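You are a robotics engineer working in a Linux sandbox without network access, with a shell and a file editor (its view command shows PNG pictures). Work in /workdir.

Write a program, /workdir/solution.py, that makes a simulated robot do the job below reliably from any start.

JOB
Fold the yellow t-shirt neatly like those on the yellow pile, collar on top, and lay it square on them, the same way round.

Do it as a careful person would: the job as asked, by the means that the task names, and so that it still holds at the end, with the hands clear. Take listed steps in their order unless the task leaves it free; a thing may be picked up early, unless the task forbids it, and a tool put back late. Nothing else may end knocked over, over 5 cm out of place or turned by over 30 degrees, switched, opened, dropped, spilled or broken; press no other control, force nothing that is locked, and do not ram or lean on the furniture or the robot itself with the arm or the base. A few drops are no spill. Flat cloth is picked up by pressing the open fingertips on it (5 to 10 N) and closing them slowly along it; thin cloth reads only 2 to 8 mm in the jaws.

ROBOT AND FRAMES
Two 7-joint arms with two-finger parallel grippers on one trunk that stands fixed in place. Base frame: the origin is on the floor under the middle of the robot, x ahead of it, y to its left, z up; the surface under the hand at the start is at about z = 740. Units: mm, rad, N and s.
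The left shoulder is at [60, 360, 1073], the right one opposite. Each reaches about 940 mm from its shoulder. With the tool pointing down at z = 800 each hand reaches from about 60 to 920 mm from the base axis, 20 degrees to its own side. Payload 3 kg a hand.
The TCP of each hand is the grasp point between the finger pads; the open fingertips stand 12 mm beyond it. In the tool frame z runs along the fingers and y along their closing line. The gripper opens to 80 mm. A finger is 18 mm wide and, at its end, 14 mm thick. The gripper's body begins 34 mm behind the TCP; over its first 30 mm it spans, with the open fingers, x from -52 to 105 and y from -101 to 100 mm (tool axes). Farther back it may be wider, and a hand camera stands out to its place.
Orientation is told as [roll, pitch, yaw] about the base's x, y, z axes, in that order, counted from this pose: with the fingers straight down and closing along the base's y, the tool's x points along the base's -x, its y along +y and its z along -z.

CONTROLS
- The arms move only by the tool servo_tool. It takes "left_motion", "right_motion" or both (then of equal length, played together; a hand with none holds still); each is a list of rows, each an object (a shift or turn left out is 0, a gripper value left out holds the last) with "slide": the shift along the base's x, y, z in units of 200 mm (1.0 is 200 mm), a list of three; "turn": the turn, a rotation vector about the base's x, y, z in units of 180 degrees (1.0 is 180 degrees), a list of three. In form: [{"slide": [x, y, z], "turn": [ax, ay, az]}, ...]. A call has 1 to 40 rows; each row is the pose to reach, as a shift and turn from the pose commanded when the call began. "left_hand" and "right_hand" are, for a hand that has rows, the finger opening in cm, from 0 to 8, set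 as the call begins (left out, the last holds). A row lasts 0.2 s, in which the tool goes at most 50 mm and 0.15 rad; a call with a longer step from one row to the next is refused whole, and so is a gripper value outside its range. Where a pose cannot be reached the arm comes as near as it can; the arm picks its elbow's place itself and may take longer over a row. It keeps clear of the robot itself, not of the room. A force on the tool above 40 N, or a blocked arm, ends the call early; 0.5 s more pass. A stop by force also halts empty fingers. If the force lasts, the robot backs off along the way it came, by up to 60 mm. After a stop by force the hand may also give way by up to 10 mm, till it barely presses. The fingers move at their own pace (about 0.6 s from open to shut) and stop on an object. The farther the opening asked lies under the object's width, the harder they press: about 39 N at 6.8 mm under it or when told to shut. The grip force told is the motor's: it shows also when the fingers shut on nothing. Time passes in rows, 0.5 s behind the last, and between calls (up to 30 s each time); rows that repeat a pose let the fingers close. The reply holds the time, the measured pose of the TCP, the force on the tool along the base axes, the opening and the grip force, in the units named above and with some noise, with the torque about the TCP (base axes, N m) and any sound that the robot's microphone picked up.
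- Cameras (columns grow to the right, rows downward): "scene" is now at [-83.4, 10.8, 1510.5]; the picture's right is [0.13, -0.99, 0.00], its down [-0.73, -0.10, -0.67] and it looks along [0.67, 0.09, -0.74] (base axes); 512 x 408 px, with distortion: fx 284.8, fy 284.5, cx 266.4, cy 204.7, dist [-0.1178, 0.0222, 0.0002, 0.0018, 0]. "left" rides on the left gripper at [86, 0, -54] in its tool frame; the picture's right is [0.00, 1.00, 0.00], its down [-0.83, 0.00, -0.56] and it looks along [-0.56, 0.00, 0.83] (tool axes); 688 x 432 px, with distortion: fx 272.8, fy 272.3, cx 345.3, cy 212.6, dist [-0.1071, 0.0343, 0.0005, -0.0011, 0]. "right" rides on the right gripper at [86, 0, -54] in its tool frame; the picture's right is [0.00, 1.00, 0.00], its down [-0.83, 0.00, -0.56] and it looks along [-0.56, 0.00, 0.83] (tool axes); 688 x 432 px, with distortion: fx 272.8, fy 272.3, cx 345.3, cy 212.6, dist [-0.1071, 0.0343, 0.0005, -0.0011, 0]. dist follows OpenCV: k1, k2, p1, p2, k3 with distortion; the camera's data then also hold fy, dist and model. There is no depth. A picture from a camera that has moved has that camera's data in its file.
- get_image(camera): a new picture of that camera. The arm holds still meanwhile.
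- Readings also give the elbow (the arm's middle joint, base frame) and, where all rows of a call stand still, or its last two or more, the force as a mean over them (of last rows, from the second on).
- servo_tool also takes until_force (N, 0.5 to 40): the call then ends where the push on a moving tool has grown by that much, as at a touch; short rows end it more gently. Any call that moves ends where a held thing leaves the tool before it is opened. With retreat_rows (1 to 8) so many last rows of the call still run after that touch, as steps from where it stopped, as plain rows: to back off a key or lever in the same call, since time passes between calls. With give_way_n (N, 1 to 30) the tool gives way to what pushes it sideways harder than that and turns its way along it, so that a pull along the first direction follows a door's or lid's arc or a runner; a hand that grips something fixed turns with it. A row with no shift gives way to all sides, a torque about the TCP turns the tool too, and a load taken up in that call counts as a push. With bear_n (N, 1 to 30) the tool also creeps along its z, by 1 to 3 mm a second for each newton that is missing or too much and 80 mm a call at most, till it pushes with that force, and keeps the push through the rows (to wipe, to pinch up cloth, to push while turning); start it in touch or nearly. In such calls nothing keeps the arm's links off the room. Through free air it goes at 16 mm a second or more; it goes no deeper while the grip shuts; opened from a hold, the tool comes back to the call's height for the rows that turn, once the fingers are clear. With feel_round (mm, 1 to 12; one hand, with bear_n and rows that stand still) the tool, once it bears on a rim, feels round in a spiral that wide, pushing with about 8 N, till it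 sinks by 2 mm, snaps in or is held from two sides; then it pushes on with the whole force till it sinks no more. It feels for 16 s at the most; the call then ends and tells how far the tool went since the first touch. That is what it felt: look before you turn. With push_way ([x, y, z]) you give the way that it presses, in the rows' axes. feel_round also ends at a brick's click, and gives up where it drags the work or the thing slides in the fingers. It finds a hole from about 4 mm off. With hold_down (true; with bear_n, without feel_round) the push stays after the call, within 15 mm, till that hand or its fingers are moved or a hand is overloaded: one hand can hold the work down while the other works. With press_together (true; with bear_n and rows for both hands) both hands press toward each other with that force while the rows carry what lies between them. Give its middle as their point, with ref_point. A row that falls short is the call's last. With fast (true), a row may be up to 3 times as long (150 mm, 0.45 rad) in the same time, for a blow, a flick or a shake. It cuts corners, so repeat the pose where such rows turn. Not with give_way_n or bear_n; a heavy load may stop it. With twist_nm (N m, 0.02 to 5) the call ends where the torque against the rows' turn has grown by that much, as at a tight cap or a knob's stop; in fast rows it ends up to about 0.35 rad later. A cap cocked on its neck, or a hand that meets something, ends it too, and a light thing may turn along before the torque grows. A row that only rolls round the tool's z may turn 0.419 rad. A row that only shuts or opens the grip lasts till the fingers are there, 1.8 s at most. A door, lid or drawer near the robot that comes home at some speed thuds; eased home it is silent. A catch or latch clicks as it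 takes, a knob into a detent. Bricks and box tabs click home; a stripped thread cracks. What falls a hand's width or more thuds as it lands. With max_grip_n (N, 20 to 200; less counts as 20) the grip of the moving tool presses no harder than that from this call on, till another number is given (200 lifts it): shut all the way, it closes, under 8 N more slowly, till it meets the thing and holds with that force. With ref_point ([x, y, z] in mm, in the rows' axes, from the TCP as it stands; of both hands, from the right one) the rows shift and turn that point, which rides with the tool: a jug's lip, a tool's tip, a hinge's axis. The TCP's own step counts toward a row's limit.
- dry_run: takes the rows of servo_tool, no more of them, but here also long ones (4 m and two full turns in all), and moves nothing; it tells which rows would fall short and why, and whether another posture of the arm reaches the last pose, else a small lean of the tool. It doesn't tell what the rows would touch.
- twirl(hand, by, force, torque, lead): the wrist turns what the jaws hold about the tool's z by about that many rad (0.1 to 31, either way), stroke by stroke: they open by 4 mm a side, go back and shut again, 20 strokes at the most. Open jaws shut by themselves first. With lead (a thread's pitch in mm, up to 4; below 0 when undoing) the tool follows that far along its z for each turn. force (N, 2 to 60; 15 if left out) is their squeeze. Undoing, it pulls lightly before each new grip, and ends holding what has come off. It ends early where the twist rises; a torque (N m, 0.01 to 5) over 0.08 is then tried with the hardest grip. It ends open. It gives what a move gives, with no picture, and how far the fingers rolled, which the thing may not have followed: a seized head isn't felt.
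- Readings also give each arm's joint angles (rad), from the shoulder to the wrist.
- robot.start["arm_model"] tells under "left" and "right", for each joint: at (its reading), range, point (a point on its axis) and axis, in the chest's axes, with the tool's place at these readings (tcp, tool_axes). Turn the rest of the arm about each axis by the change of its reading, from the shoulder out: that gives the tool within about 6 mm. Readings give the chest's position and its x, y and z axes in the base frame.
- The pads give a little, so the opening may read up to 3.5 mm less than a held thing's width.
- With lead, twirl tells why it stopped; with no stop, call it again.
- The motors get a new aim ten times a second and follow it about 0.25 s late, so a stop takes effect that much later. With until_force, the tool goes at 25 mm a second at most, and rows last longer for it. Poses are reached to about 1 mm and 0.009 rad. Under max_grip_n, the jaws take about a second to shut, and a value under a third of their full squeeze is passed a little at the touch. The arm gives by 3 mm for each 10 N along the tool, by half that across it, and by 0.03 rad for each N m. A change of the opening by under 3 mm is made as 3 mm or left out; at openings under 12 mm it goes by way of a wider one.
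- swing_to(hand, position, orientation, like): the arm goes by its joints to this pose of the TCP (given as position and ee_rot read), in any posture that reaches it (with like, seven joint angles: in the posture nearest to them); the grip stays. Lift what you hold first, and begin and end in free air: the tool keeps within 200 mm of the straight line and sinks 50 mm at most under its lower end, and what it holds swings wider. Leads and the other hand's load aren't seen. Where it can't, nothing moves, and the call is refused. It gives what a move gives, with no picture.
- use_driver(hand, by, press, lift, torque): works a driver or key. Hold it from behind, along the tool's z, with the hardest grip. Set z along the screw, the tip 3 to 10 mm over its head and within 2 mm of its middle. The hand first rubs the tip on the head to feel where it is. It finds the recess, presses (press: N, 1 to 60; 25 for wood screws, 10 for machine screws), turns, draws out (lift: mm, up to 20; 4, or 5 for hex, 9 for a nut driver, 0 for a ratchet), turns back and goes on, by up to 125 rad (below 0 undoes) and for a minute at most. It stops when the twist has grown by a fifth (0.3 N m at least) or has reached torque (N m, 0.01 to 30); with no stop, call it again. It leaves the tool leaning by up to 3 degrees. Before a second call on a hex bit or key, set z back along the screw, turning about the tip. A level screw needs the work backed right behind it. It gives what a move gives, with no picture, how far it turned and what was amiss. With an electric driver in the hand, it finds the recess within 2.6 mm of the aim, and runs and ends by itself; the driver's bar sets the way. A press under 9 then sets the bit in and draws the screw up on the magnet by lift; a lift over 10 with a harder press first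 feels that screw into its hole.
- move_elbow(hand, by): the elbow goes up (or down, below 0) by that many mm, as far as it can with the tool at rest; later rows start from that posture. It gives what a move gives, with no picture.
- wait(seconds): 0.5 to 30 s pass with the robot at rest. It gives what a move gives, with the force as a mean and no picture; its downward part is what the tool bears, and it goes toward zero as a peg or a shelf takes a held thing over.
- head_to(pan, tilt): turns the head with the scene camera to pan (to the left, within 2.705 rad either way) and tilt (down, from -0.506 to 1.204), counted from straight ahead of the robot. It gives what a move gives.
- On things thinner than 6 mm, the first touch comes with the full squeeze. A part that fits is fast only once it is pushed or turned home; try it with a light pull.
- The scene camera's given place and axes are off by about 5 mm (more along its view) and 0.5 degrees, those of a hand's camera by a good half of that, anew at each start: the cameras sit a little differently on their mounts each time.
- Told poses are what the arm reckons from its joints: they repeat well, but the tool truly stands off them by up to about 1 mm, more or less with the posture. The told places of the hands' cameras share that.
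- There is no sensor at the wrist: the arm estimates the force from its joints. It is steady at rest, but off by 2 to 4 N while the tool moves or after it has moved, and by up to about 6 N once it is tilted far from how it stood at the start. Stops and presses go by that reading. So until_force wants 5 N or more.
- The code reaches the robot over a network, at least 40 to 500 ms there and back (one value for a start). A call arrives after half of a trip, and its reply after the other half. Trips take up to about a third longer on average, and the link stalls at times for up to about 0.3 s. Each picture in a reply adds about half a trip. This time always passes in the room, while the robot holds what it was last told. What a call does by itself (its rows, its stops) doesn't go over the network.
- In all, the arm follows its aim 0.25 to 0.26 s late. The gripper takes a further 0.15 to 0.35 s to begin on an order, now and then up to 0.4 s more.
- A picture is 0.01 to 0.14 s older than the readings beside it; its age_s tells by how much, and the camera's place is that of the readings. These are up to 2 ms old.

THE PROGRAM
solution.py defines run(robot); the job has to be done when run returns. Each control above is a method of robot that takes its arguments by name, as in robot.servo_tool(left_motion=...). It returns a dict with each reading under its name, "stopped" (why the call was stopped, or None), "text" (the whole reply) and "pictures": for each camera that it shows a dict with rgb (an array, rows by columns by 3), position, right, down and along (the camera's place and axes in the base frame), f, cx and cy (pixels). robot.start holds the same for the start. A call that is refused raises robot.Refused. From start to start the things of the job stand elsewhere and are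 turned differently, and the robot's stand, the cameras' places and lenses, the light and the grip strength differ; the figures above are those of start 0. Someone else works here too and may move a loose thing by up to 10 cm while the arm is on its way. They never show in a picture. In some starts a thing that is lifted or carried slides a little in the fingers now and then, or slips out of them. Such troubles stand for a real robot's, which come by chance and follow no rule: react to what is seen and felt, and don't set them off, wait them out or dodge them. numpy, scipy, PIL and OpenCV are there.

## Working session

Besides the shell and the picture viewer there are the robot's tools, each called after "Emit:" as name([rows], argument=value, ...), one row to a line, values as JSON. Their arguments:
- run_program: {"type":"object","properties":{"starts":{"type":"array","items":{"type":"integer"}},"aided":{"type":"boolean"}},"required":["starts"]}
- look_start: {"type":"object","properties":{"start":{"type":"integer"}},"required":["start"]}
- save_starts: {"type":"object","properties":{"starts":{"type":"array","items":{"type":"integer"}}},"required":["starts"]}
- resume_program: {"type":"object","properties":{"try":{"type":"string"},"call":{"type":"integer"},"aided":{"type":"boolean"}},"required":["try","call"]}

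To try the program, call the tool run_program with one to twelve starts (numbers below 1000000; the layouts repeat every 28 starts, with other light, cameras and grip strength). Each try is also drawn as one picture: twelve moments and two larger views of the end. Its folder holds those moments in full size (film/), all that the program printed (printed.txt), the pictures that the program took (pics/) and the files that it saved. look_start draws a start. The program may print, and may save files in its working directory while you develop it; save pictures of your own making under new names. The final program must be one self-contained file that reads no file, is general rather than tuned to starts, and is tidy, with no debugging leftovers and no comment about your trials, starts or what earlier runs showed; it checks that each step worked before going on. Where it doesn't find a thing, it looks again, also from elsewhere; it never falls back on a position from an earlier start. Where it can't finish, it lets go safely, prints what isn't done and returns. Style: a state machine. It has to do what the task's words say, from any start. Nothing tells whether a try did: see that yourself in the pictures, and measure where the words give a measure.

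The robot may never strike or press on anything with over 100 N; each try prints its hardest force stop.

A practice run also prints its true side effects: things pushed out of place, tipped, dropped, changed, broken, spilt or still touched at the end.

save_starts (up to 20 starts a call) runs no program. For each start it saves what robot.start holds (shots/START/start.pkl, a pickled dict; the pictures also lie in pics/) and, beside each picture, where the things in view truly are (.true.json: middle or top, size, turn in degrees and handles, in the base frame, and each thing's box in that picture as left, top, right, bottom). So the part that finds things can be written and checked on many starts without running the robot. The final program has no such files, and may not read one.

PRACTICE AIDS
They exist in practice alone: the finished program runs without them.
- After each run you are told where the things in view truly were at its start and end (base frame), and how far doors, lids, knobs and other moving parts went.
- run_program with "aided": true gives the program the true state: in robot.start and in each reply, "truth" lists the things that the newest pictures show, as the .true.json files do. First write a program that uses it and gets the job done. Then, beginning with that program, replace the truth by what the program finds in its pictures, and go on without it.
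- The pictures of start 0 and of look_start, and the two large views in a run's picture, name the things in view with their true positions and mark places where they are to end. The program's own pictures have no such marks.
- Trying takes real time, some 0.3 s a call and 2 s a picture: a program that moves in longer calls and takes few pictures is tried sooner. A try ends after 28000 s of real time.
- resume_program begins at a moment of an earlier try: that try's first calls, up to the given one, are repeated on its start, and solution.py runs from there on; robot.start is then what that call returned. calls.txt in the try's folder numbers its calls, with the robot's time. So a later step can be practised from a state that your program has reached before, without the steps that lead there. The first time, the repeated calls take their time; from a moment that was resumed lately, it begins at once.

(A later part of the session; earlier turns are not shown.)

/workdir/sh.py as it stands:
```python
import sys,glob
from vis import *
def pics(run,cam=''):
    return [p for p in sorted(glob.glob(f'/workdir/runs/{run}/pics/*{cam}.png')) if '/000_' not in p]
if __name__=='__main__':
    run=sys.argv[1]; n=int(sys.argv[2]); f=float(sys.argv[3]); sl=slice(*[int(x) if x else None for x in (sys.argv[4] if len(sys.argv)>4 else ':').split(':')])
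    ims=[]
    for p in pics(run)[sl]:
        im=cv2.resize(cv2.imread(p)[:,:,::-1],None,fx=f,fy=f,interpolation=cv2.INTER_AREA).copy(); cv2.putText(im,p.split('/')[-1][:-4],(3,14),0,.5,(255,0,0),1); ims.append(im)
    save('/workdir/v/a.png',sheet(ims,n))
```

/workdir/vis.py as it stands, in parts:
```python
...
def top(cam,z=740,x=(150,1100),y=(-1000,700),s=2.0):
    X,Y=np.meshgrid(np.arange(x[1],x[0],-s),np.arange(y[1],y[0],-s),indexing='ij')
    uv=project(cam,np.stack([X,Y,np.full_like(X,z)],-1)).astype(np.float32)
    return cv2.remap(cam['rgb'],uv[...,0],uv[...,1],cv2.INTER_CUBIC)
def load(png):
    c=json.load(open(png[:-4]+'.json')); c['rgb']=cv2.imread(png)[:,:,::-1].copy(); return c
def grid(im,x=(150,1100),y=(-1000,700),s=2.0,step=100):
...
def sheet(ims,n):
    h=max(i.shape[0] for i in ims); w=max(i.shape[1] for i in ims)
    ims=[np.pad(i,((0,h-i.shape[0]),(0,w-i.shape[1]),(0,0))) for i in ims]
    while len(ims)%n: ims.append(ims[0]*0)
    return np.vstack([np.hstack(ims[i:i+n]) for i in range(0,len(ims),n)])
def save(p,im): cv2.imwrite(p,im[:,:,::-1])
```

View /workdir/v/a.png

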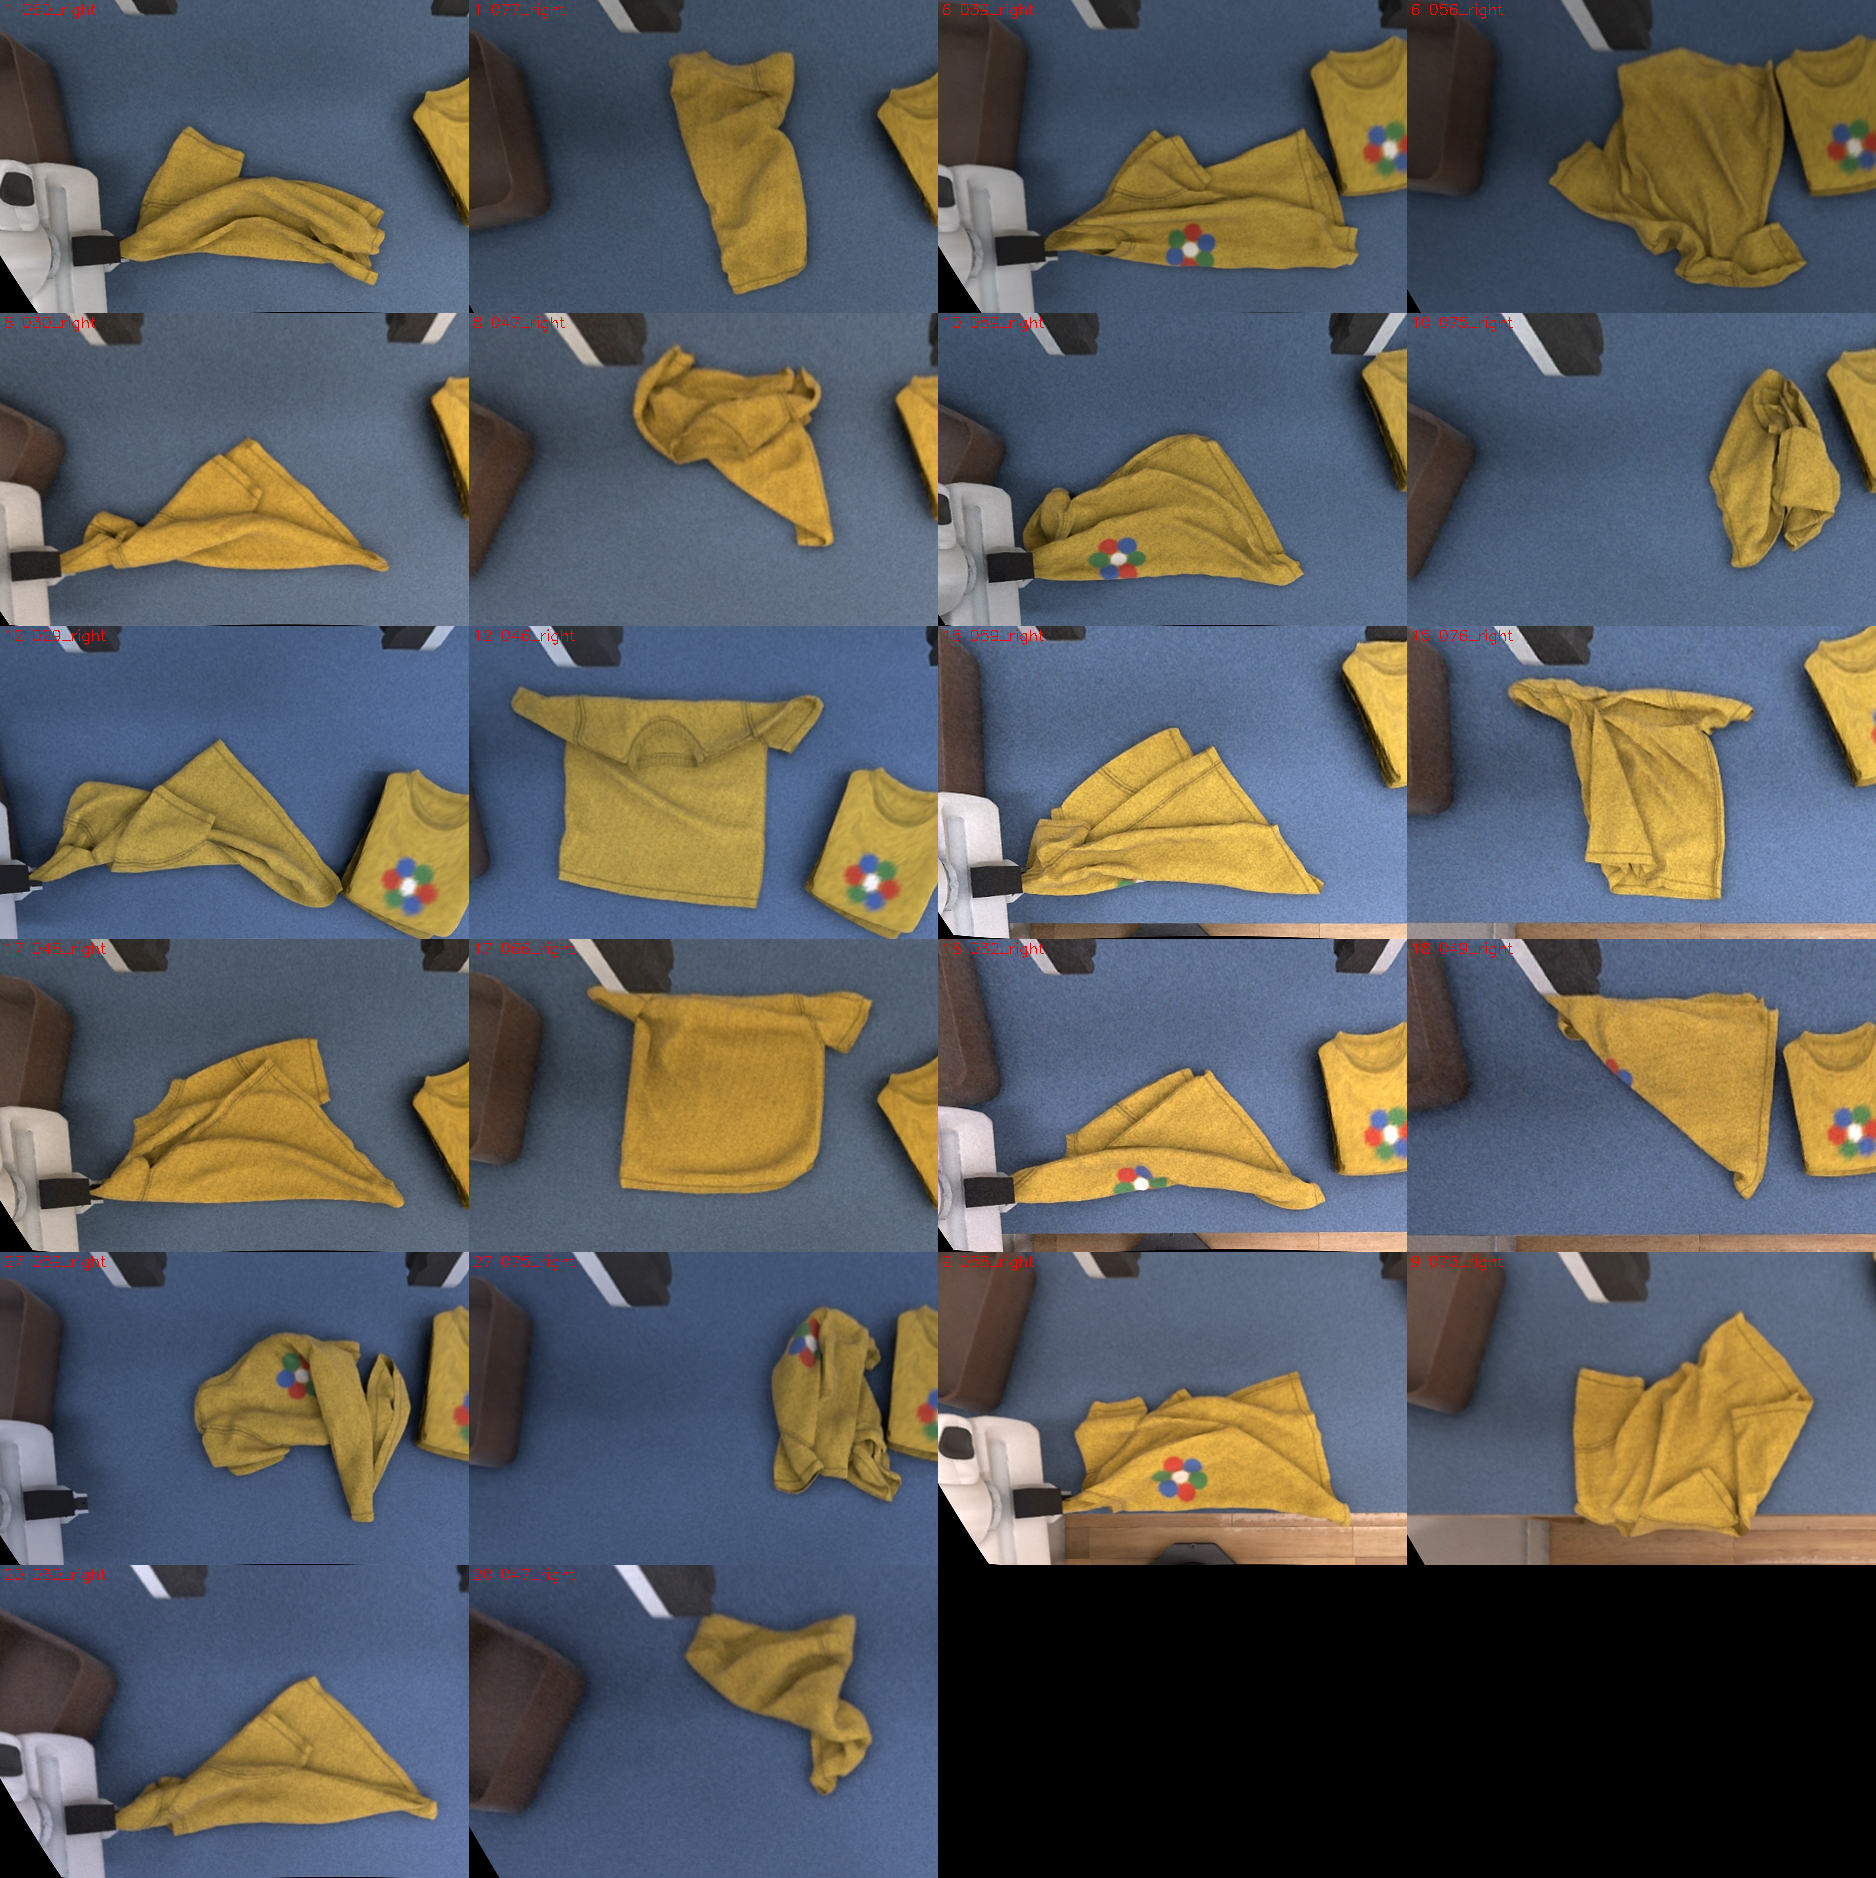

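```bash
cd /workdir; python3 -c "
from sh import *
ims=[]
for s in [1,10,15,9,24,27]:
    p=pics(f'005_start{s}')
    hp=[q for q in p if 'scene' not in q][:5]
    for q in hp:
        im=load(q)['rgb'][::-1,::-1][20:400,190:500].copy(); im=(im*(110/im.mean())).clip(0,255).astype('uint8'); cv2.putText(im,f'{s} '+q[-13:-4],(3,14),0,.5,(255,0,0),1); ims.append(cv2.resize(im,None,fx=.66,fy=.66,interpolation=cv2.INTER_AREA))
save('v/a.png',sheet(ims,10))"; for s in 10 15; do grep -B1 '^tip' runs/005_start$s/printed.txt | cut -c1-160 | grep -v '^--'; done
```

```text
TRUTH [([[554.0, -96.0, 1125.0], [581.0, -124.0, 1153.0], [614.0, -121.0, 1277.0], [581.0, -182.0, 1200.0]], [588.0, -90.0, 1361.0], 0.12)]
tip [ 560.5  -95.6 1135. ] [50. 55. 10.]
TRUTH [([[558.0, -84.0, 1488.0], [566.0, -98.0, 1448.0], [581.0, -98.0, 1140.0], [480.0, -122.0, 1217.0]], [533.0, -49.0, 1110.0], 0.13)]
tip [ 589.9  -44.2 1125. ] [125. 130.  10.]
TRUTH [([[524.0, -134.0, 1093.0], [587.0, -81.0, 1155.0], [585.0, -57.0, 1371.0], [533.0, -79.0, 1230.0]], [545.0, -83.0, 1467.0], 0.1)]
tip [ 520.2 -134.9 1110. ] [20. 30. 15.]
TRUTH [([[558.0, -91.0, 1488.0], [659.0, -108.0, 1321.0], [554.0, -84.0, 1069.0], [577.0, -80.0, 1189.0]], [536.0, 7.0, 1097.0], 0.12)]
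tip [ 598.9  -80.9 1115. ] [170. 165.  10.]
TRUTH [([[533.0, -131.0, 1101.0], [592.0, -72.0, 1168.0], [558.0, -59.0, 1374.0], [559.0, -80.0, 1269.0]], [560.0, -79.0, 1480.0], 0.11)]
tip [ 540.  -125.6 1125. ] [30. 35. 10.]
TRUTH [([[554.0, -96.0, 1122.0], [584.0, -86.0, 1164.0], [614.0, -82.0, 1283.0], [621.0, -147.0, 1188.0]], [570.0, -97.0, 1391.0], 0.12)]
tip [ 555.5  -99.9 1115. ] [30. 25. 10.]
TRUTH [([[560.0, -76.0, 1507.0], [608.0, -80.0, 1317.0], [616.0, -72.0, 1094.0], [494.0, -65.0, 1200.0]], [521.0, -93.0, 1084.0], 0.11)]
tip [ 579.8  -63.6 1100. ] [100. 105.  10.]
TRUTH [([[564.0, -158.0, 1107.0], [568.0, -89.0, 1194.0], [589.0, -64.0, 1411.0], [540.0, -73.0, 1222.0]], [563.0, -81.0, 1451.0], 0.09)]
tip [ 555.1 -154.6 1110. ] [40. 15. 10.]
TRUTH [([[557.0, -90.0, 1505.0], [625.0, -106.0, 1305.0], [615.0, -75.0, 1074.0], [544.0, -111.0, 1193.0]], [546.0, -75.0, 1082.0], 0.12)]
tip [ 595.1  -54.5 1095. ] [135. 180.  15.]
TRUTH [([[570.0, -149.0, 1096.0], [549.0, -108.0, 1193.0], [577.0, -73.0, 1421.0], [511.0, -73.0, 1208.0]], [583.0, -81.0, 1435.0], 0.11)]
tip [ 565.8 -135.7 1105. ] [45. 20. 10.]
```

View /workdir/v/a.png

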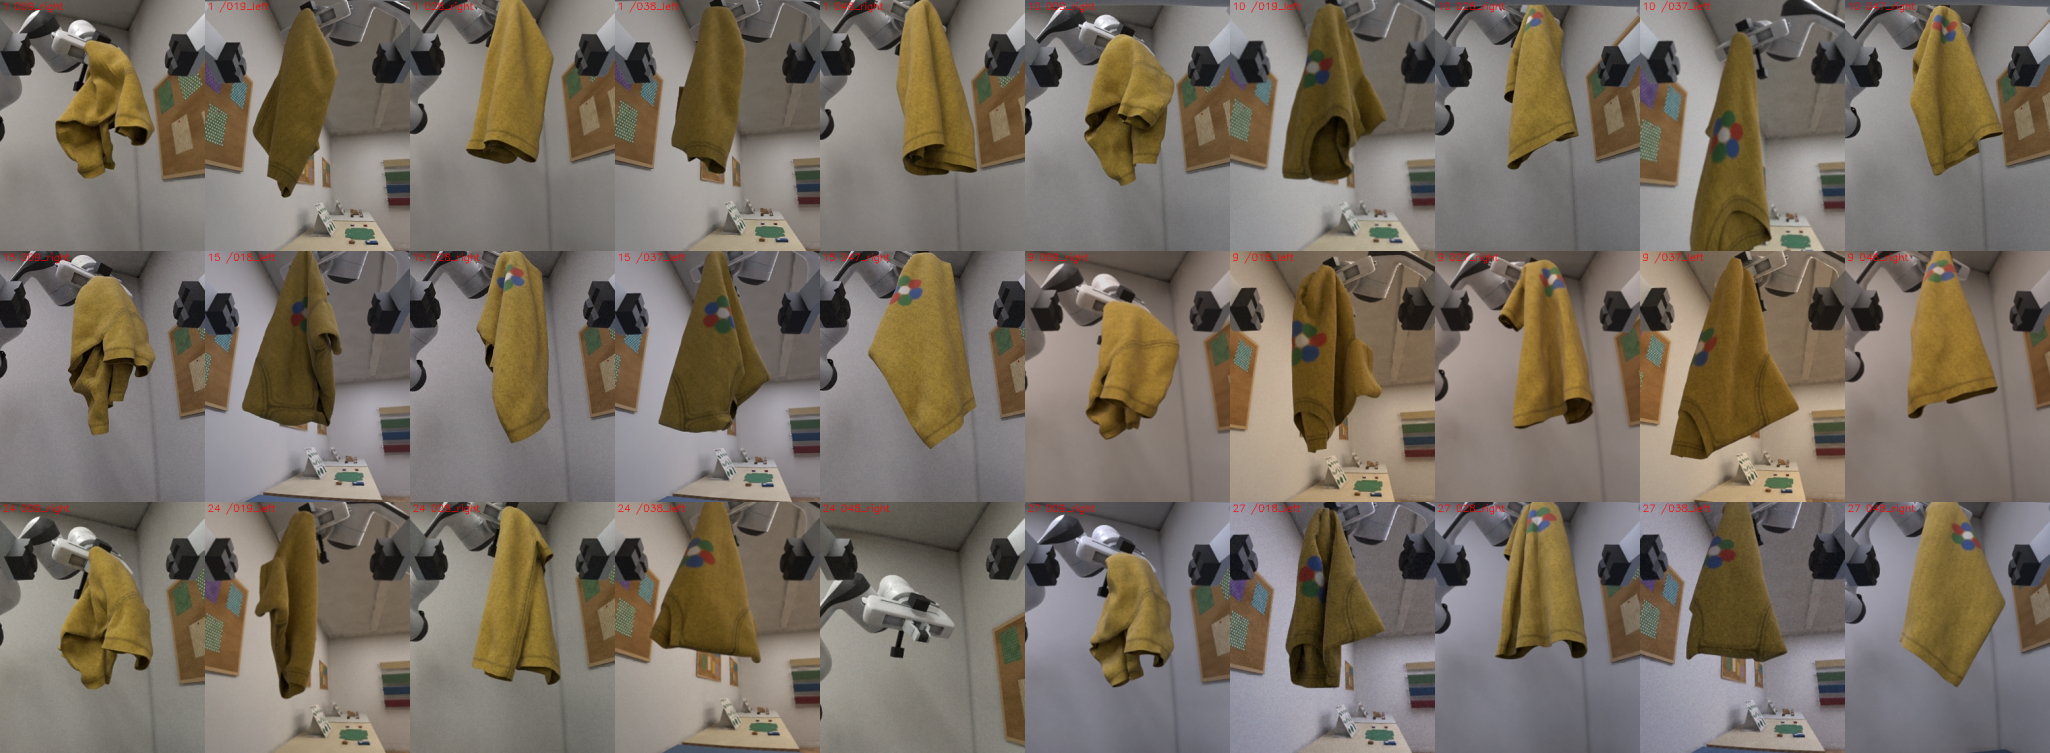

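```bash
cd /workdir; for s in 12 17 9; do grep -E '^\[' runs/005_start$s/printed.txt | tail -17 | head -6 | cut -c1-150; echo; done; python3 -c "
from sh import *
ims=[]
for s,k in ((12,-1),(17,-2),(6,-4)):
    p=[q for q in pics(f'005_start{s}') if 'scene' not in q][k]
    X=(340,800);Y={12:(-360,200),17:(-450,110),6:(-460,100)}[s]
    ims.append(grid(top(load(p),745,X,Y,.85),X,Y,.85,50))
save('v/a.png',(sheet(ims,3)*1.5).clip(0,255).astype('uint8'))"
```

```text
[23 pic scene] t=38.0 real=404 L=[429.4, 145.8, 790.8] 2.3 F=[3.7, 0.3, 1.5] R=[429.6, -295.3, 790.5] 2.3 F=[1.0, 0.6, -0.2] stop=None pics=['scene']
[24 servo] t=42.8 real=458 L=[429.9, 144.8, 790.4] 2.3 F=[1.9, 0.3, 1.2] R=[519.6, -154.4, 1080.3] 80.1 F=[1.4, 0.0, -1.9] stop=None pics=[]
[25 pic right] t=42.8 real=460 L=[429.9, 144.8, 790.4] 2.3 F=[1.9, 0.3, 1.2] R=[519.6, -154.4, 1080.3] 80.1 F=[1.4, 0.0, -1.9] stop=None pics=['right'
[26 servo] t=47.1 real=510 L=[430.1, 145.3, 790.3] 2.3 F=[2.7, 1.4, 1.1] R=[545.2, -2.7, 760.5] 40.0 F=[-1.2, -1.1, 6.6] stop=None pics=[]
[27 servo] t=48.5 real=530 L=[429.9, 145.3, 790.4] 2.3 F=[2.5, 1.4, 1.4] R=[545.4, -2.7, 760.2] 40.3 F=[-1.2, -1.6, 8.2] stop=None pics=[]
[28 servo] t=54.1 real=624 L=[429.9, 145.3, 790.4] 2.3 F=[2.3, 1.2, 1.4] R=[544.9, -2.8, 760.5] 3.6 F=[-2.8, -0.7, 8.4] stop=None pics=[]

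[39 pic scene] t=68.5 real=681 L=[429.9, 45.6, 790.4] 4.0 F=[0.1, -0.4, 0.8] R=[429.8, -385.4, 790.0] 2.4 F=[1.6, 0.4, -0.4] stop=None pics=['scene']
[40 servo] t=73.5 real=742 L=[430.2, 45.4, 790.7] 4.0 F=[0.4, 0.6, 0.7] R=[519.7, -249.7, 1080.2] 80.0 F=[0.2, 0.3, -0.6] stop=None pics=[]
[41 pic right] t=73.5 real=746 L=[430.2, 45.4, 790.7] 4.0 F=[0.4, 0.6, 0.7] R=[519.7, -249.7, 1080.2] 80.0 F=[0.2, 0.3, -0.6] stop=None pics=['right']
[42 servo] t=77.9 real=799 L=[430.2, 45.2, 790.8] 4.0 F=[1.2, -0.3, 0.3] R=[650.8, -250.4, 757.5] 60.0 F=[0.4, 0.8, -0.2] stop=None pics=[]
[43 servo] t=79.4 real=818 L=[430.0, 45.2, 790.8] 4.0 F=[1.2, -0.4, 0.2] R=[651.4, -250.4, 753.5] 60.4 F=[-2.4, 0.6, 7.7] stop=None pics=[]
[44 servo] t=81.6 real=849 L=[430.0, 45.2, 790.8] 4.0 F=[1.3, 0.2, 0.4] R=[652.3, -250.3, 753.9] 3.6 F=[-0.4, -1.2, 7.7] stop=None pics=[]

[47 pic scene] t=82.9 real=973 L=[429.8, -2.9, 790.3] 2.3 F=[1.0, -0.5, -1.3] R=[430.1, -400.0, 790.4] 3.8 F=[1.2, -0.4, -0.3] stop=None pics=['scene'
[48 servo] t=88.7 real=1030 L=[430.2, -2.3, 790.6] 2.3 F=[2.3, 0.6, -1.2] R=[519.7, -281.7, 1080.5] 80.0 F=[-1.3, 0.9, 0.4] stop=None pics=[]
[49 pic right] t=88.7 real=1034 L=[430.2, -2.3, 790.6] 2.3 F=[2.3, 0.6, -1.2] R=[519.7, -281.7, 1080.5] 80.0 F=[-1.3, 0.9, 0.4] stop=None pics=['right
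[50 servo] t=91.4 real=1060 L=[430.0, -2.4, 790.7] 2.3 F=[1.3, -0.6, -1.7] R=[582.4, -146.6, 758.8] 60.0 F=[-0.4, -0.3, 3.9] stop=None pics=[]
[51 servo] t=92.8 real=1075 L=[430.1, -2.2, 790.7] 2.3 F=[1.2, -0.2, -1.2] R=[582.9, -146.5, 758.0] 60.0 F=[-2.3, -0.8, 7.8] stop=None pics=[]
[52 servo] t=95.5 real=1102 L=[430.1, -2.2, 790.7] 2.3 F=[2.3, 0.4, -1.2] R=[583.2, -146.7, 758.1] 2.3 F=[-1.0, 0.4, 6.4] stop=None pics=[]
```

View /workdir/v/a.png

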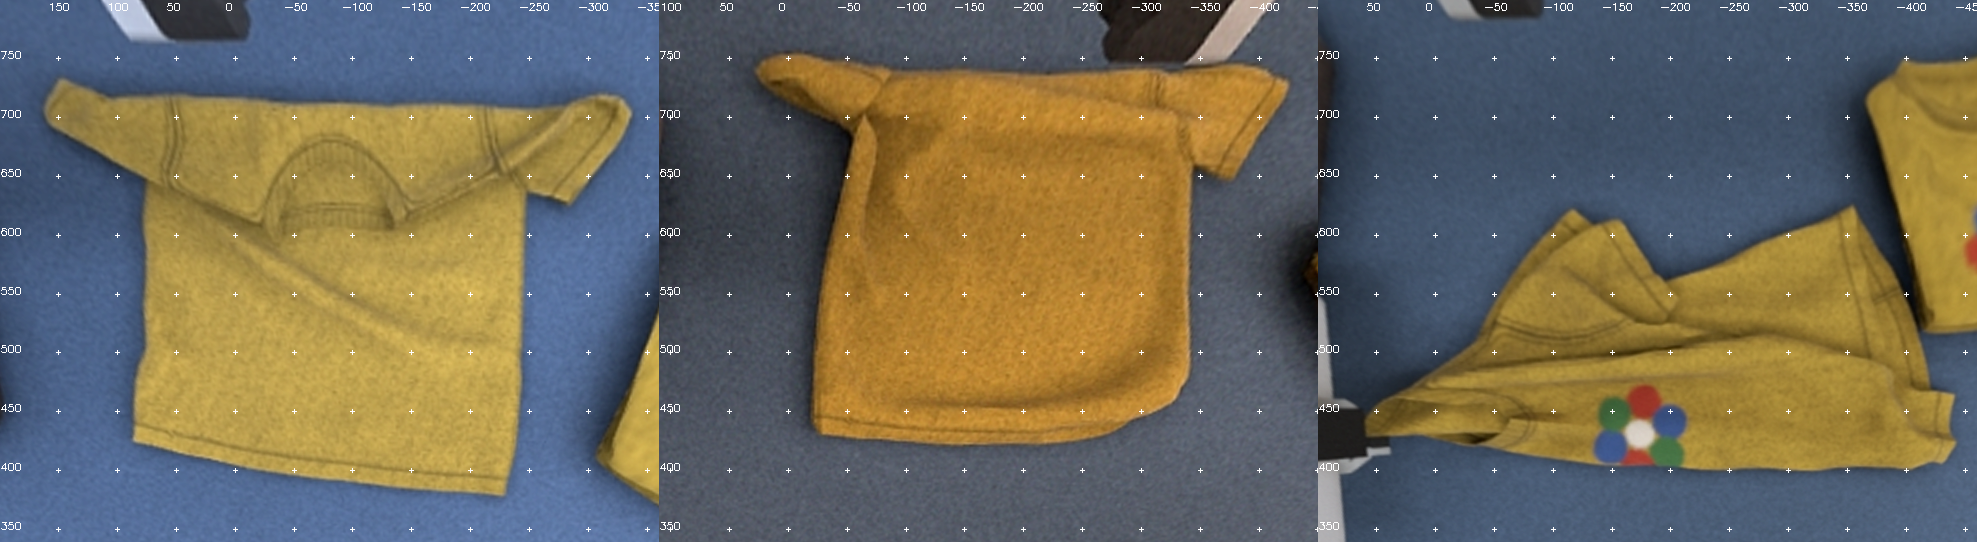

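```bash
cd /workdir && ls && cat lib0.py && cat solution.py
```

```text
__pycache__
kin.py
lib0.py
pics
runs
sh.py
shots
solution.py
start0
v
vis.py
import time
import numpy as np, cv2
from scipy.spatial.transform import Rotation as Rot, Slerp
DOWN=np.diag([-1.,1.,-1.])
def ori(roll=0,pitch=0,yaw=0):
    return Rot.from_euler('xyz',[roll,pitch,yaw],degrees=True)
class Rig:
    def __init__(s,robot):
        s.r=robot; s.last=robot.start; s.t0=time.time(); s.n=0
    def pos(s,h): return np.array(s.last[h+'_position'],float)
    def rot(s,h): return Rot.from_euler('xyz',s.last[h+'_ee_rot'])
    def gap(s,h): return s.last[h+'_finger_gap']
    def note(s,r,tag=''):
        s.n+=1
        if 'left_position' in r: s.last=r
        L=s.last
        print(f"[{s.n} {tag}] t={L['time']:.1f} real={time.time()-s.t0:.0f} L={L['left_position']} {L['left_finger_gap']} F={L['left_wrist_force']} R={L['right_position']} {L['right_finger_gap']} F={L['right_wrist_force']} stop={r.get('stopped')} pics={list(r.get('pictures',{}))}",flush=True)
        return r
    def path(s,paths,step=40.,turn=.14,hold=0,grip={},**kw):
        """paths: hand -> list of (pos, rot)"""
        cur={h:(s.pos(h),s.rot(h)) for h in paths}
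        poses={h:[] for h in paths}
        for k in range(len(next(iter(paths.values())))):
            n=1; tgt={}
            for h in paths:
                p,q=paths[h][k]; p0,q0=cur[h]
                p=p0 if p is None else np.array(p,float); q=q0 if q is None else q
                tgt[h]=(p,q)
                n=max(n,int(np.ceil(np.linalg.norm(p-p0)/step)),int(np.ceil((q*q0.inv()).magnitude()/turn)))
            for h in paths:
                (p0,q0),(p,q)=cur[h],tgt[h]; rv=(q*q0.inv()).as_rotvec()
                poses[h]+=[(p0+(p-p0)*i/n,Rot.from_rotvec(rv*i/n)*q0) for i in range(1,n+1)]
            cur=tgt
        for h in paths: poses[h]+=[poses[h][-1]]*hold
        return s.play(poses,grip,**kw)
    def play(s,poses,grip={},**kw):
        N=len(next(iter(poses.values())))
        for a in range(0,N,40):
            args=dict(kw)
            for h in poses:
                p0,q0=s.pos(h),s.rot(h)
                args[h+'_motion']=[{'slide':((p-p0)/200).tolist(),'turn':((q*q0.inv()).as_rotvec()/np.pi).tolist()} for p,q in poses[h][a:a+40]]
                if h in grip: args[h+'_hand']=grip[h]/10
            r=s.note(s.r.servo_tool(**args),'servo')
            if r['stopped']: break
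        return r
    def go(s,h,p=None,q=None,g=None,**kw):
        return s.path({h:[(p,q)]},grip={} if g is None else {h:g},**kw)
    def pic(s,c):
        r=s.note(s.r.get_image(camera=c),'pic '+c); return r['pictures'][c]
    def head(s,pan,tilt): return s.note(s.r.head_to(pan=pan,tilt=tilt),'head')
from vis import project, top
def balance(rgb):
    im=cv2.GaussianBlur(rgb,(0,0),1).astype(np.float32)
    mx=im.max(2); sat=1-im.min(2)/np.maximum(mx,1)
    m=(sat<.2)&(mx>np.percentile(mx,60))&(mx<245)
    w=np.median(im[m]/im[m][:,1:2],0) if m.sum()>200 else np.ones(3)
    return (1/w).astype(np.float32)
def yellow(rgb,gain):
    im=cv2.GaussianBlur(rgb.astype(np.float32),(0,0),.8)*gain/255
    hsv=cv2.cvtColor(im,cv2.COLOR_RGB2HSV)
    return (hsv[...,0]>36)&(hsv[...,0]<62)&(hsv[...,1]>.45)&(hsv[...,2]>.06)
def sample(mask,uv,outside):
    u=np.round(uv[...,0]).astype(int); v=np.round(uv[...,1]).astype(int)
    ok=(u>=0)&(v>=0)&(u<mask.shape[1])&(v<mask.shape[0])
    out=np.full(u.shape,outside); out[ok]=mask[v[ok],u[ok]]; return out
def hull(cams,masks,c,r,z,s=6.):
    G=np.stack(np.meshgrid(np.arange(c[0]-r,c[0]+r,s),np.arange(c[1]-r,c[1]+r,s),np.arange(z[0],z[1],s),indexing='ij'),-1).reshape(-1,3)
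    for cam,m in zip(cams,masks):
        G=G[sample(m,project(cam,G),False)]
    return G
def truth(R):
    return [t for t in R.last.get('truth',[]) if t['name']=='yellow t-shirt']
SG={'left':1,'right':-1}
OT={'left':'right','right':'left'}
HANDS=('left','right')
def side(h,pitch=-75,yaw=75): return ori(0,pitch,-yaw*SG[h])
def shoulder(h): return np.array([60,360*SG[h],1073.])
def stretch_of(h,p,q):
    M=q.as_matrix()@DOWN; z=M[:,2]; w=np.array(p,float)-207*z
    d=w-shoulder(h); d=d-z*(d@z); d/=np.linalg.norm(d)
    return np.linalg.norm(w-88*d-shoulder(h))
def lean(h,p,yaw,least=0,most=22,lim=690):
    for t in range(least,most+1,2):
        for s in (-1,1):
            if (s<0 or t>least) and stretch_of(h,p,ori(0,s*t,yaw))<lim: return ori(0,s*t,yaw)
    return min((ori(0,-most,yaw),ori(0,most,yaw)),key=lambda q:stretch_of(h,p,q))
def wrap(a): return (a+180)%360-180
def yaw_for(h,p,close):
    az=np.degrees(np.arctan2(p[1]-360*SG[h],p[0]-60))
    y=np.degrees(np.arctan2(close[1],close[0]))-90
    pref=az-20*SG[h]
    return pref+(y-pref+90)%180-90
def unit(v): v=np.asarray(v,float); return v/np.linalg.norm(v)
def perp(v): return np.array([-v[1],v[0]])
def which_start(robot):
    import pickle
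    for s in range(28):
        d=pickle.load(open(f'/workdir/shots/{s}/start.pkl','rb'))
        if np.allclose(d['left_position'],robot.start['left_position'],atol=1): return s
    return -1
import sys,os
sys.path.insert(0,'/workdir')
from lib0 import *
STARTS=[1,6,8,10,12,15,17,18,24,27,9,20]
def tr(R):
    t=truth(R); print('TRUTH',[(x['own_corners'],x['neck'],x['lies_open']) for x in t]); return t[0] if t else None
def flower(cam,gain):
    im=cv2.GaussianBlur(cam['rgb'].astype(np.float32),(0,0),.6)*gain/255
    hsv=cv2.cvtColor(im,cv2.COLOR_RGB2HSV)
    return ((hsv[...,0]<14)|(hsv[...,0]>345))&(hsv[...,1]>.45)
def pinch(R,pts,opening,mode):
    qs={h:lean(h,[*p,752],yaw_for(h,p,c)) for h,(p,c) in pts.items()}
    R.path({h:[([*p,830],qs[h]),([*p,775],qs[h]),([*p,758],qs[h])] for h,(p,c) in pts.items()},grip={h:opening for h in pts},step=48)
    if mode=='bear':
        R.path({h:[(None,None)] for h in pts},hold=3,bear_n=8)
        R.path({h:[(None,None)] for h in pts},hold=0,bear_n=8,grip={h:0 for h in pts})
    else:
        R.path({h:[([*p,751],qs[h])] for h,(p,c) in pts.items()},hold=1)
        R.path({h:[([*p,751],qs[h])] for h,(p,c) in pts.items()},grip={h:0 for h in pts})
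    return qs
def run(robot):
    R=Rig(robot); P=robot.start['pictures']
    st=which_start(robot); v=STARTS.index(st) if st in STARTS else 0
    mode=('bear','pos')[v%2]; opening=(40,60)[v//2%2]
    print('VARIANT',st,mode,opening)
    gain={c:balance(P[c]['rgb']) for c in P}
    c=np.array(truth(R)[0]['centre'])
    yc=c[1]-130-250
    H=np.array([560.,-80.])
    R.path({'left':[([c[0],c[1],880],ori()),([c[0],c[1],810],ori())],'right':[([480,-400,1200],side('right'))]*2},step=48)
    R.go('left',g=0)
    R.path({'left':[([c[0]-60,c[1],1150],ori(0,-20,0)),([*H,1400],side('left',-30))]},step=48)
    R.head(-.1,.5)
    h='left'; Ls=[]
    for k in range(5):
        o=OT[h]; top_=R.pos(h)
        sc=R.pic('scene'); tr(R); ms=yellow(sc['rgb'],gain['scene'])
        G=np.array([[top_[0],top_[1]+dy,z] for dy in range(-120,121,5) for z in range(900,int(top_[2]),5)],float)
        G=G[sample(ms,project(sc,G),False)]
        z=max(G[:,2].min(),900); print('guess',z)
        d=side(o).as_matrix()@DOWN[:,2]
        R.go(o,np.array([*top_[:2],z])-d*250,side(o),g=80,step=48)
        hc=R.pic(o); mh=yellow(hc['rgb'],gain[o])
        sc=R.pic('scene'); ms=yellow(sc['rgb'],gain['scene']); tr(R)
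        G=hull([sc,hc],[ms,mh],top_,150,(z-80,z+100),5)
        z0=np.sort(G[:,2])[5]; tip=np.median(G[(G[:,2]<z0+14)],0); tip[2]=z0+20
        print('tip',tip,np.ptp(G[(G[:,2]<z0+14)],axis=0))
        R.path({o:[(tip-d*100,None),(tip+d*5,None)]},step=45)
        R.go(o,g=0)
        L=np.linalg.norm(tip-top_); print('L',L); Ls.append(L)
        if L>425 or k==4: break
        w=L*.4
        R.path({h:[([H[0],H[1]+SG[h]*w,1330],side(h,-45))],o:[([H[0],H[1]+SG[o]*w,1330],side(o,-45))]},step=48)
        R.path({h:[(None,None)]*4+[([480,H[1]+SG[h]*380,1200],side(h))],o:[(None,None)]*4+[([*H,1500],side(o,-40))]},step=48,hold=2,grip={h:80})
        h=o
    w=L/2
    R.path({h:[([H[0],H[1]+SG[h]*w*.9,1250],side(h,-40)),([700,yc+SG[h]*w,1080],side(h,-20,80))] for h in HANDS},step=45,hold=2)
    R.head(-.15,.8)
    R.pic('scene'); t=tr(R)
    R.path({h:[([x,yc+SG[h]*w,z],side(h,-10,85)) for x,z in ((660,1010),(470,820),(430,790))] for h in HANDS},step=35)
    R.pic('scene'); t=tr(R)
    C=np.array(t['own_corners'])
    dist={h:np.linalg.norm(C-R.pos(h),axis=1) for h in HANDS}
    a=min(HANDS,key=lambda h:dist[h][:2].min()); s=OT[a]
    i1=2+int(np.argmax(dist[s][2:])); print('hem hand',a,dist)
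    R.path({a:[(None,None)]*4+[(R.pos(a)+[0,30*SG[a],60],None),([520,yc+SG[a]*80,1080],ori(0,10,0))]},grip={a:80},step=48)
    R.pic(a); t=tr(R); C=np.array(t['own_corners'])
    e=unit((C[i1]-t['neck'])[:2]); n=perp(e); n*=np.sign(n@(np.array(t['centre'])-C[i1])[:2])
    p=C[i1][:2]-e*22+n*10
    pinch(R,{a:(p,n)},opening,mode)
    R.pic(a); tr(R)
    R.path({h:[(R.pos(h)+[0,0,100],None),([600,yc+SG[h]*175,1180],side(h,-15,85))] for h in HANDS},step=45)
    R.pic('scene'); tr(R)
    R.path({h:[([600,yc+SG[h]*225,1180],side(h,-15,85))] for h in HANDS},step=5,until_force=6)
    w=abs(R.pos('left')[1]-R.pos('right')[1])/2-6
    sc=R.pic('scene'); tr(R)
    G=np.array([[600,yc+dy,z] for dy in range(-100,101,4) for z in range(950,1150,4)],float)
    red=sample(flower(sc,gain['scene']),project(sc,G),False).sum(); print('red',red,'w',w)
    if red>8: way=((740,1150),(720,1110),(700,1060),(440,790),(400,765))
    else: way=((370,1150),(390,1110),(410,1060),(670,790),(710,765))
    R.path({h:[([x,yc+SG[h]*w,z],lean(h,[x,yc+SG[h]*w,z],-85*SG[h],least=10,most=22)) for x,z in way] for h in HANDS},step=35)
    R.path({h:[(None,None)]*4+[(R.pos(h)+[0,20*SG[h],70],None),([430,yc+SG[h]*170,1150],ori(0,10,0))] for h in HANDS},grip={h:45 for h in HANDS},step=48)
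    R.path({h:[(None,None)] for h in HANDS},grip={h:80 for h in HANDS})
    R.pic('left'); R.pic('right'); R.pic('scene'); tr(R)
```

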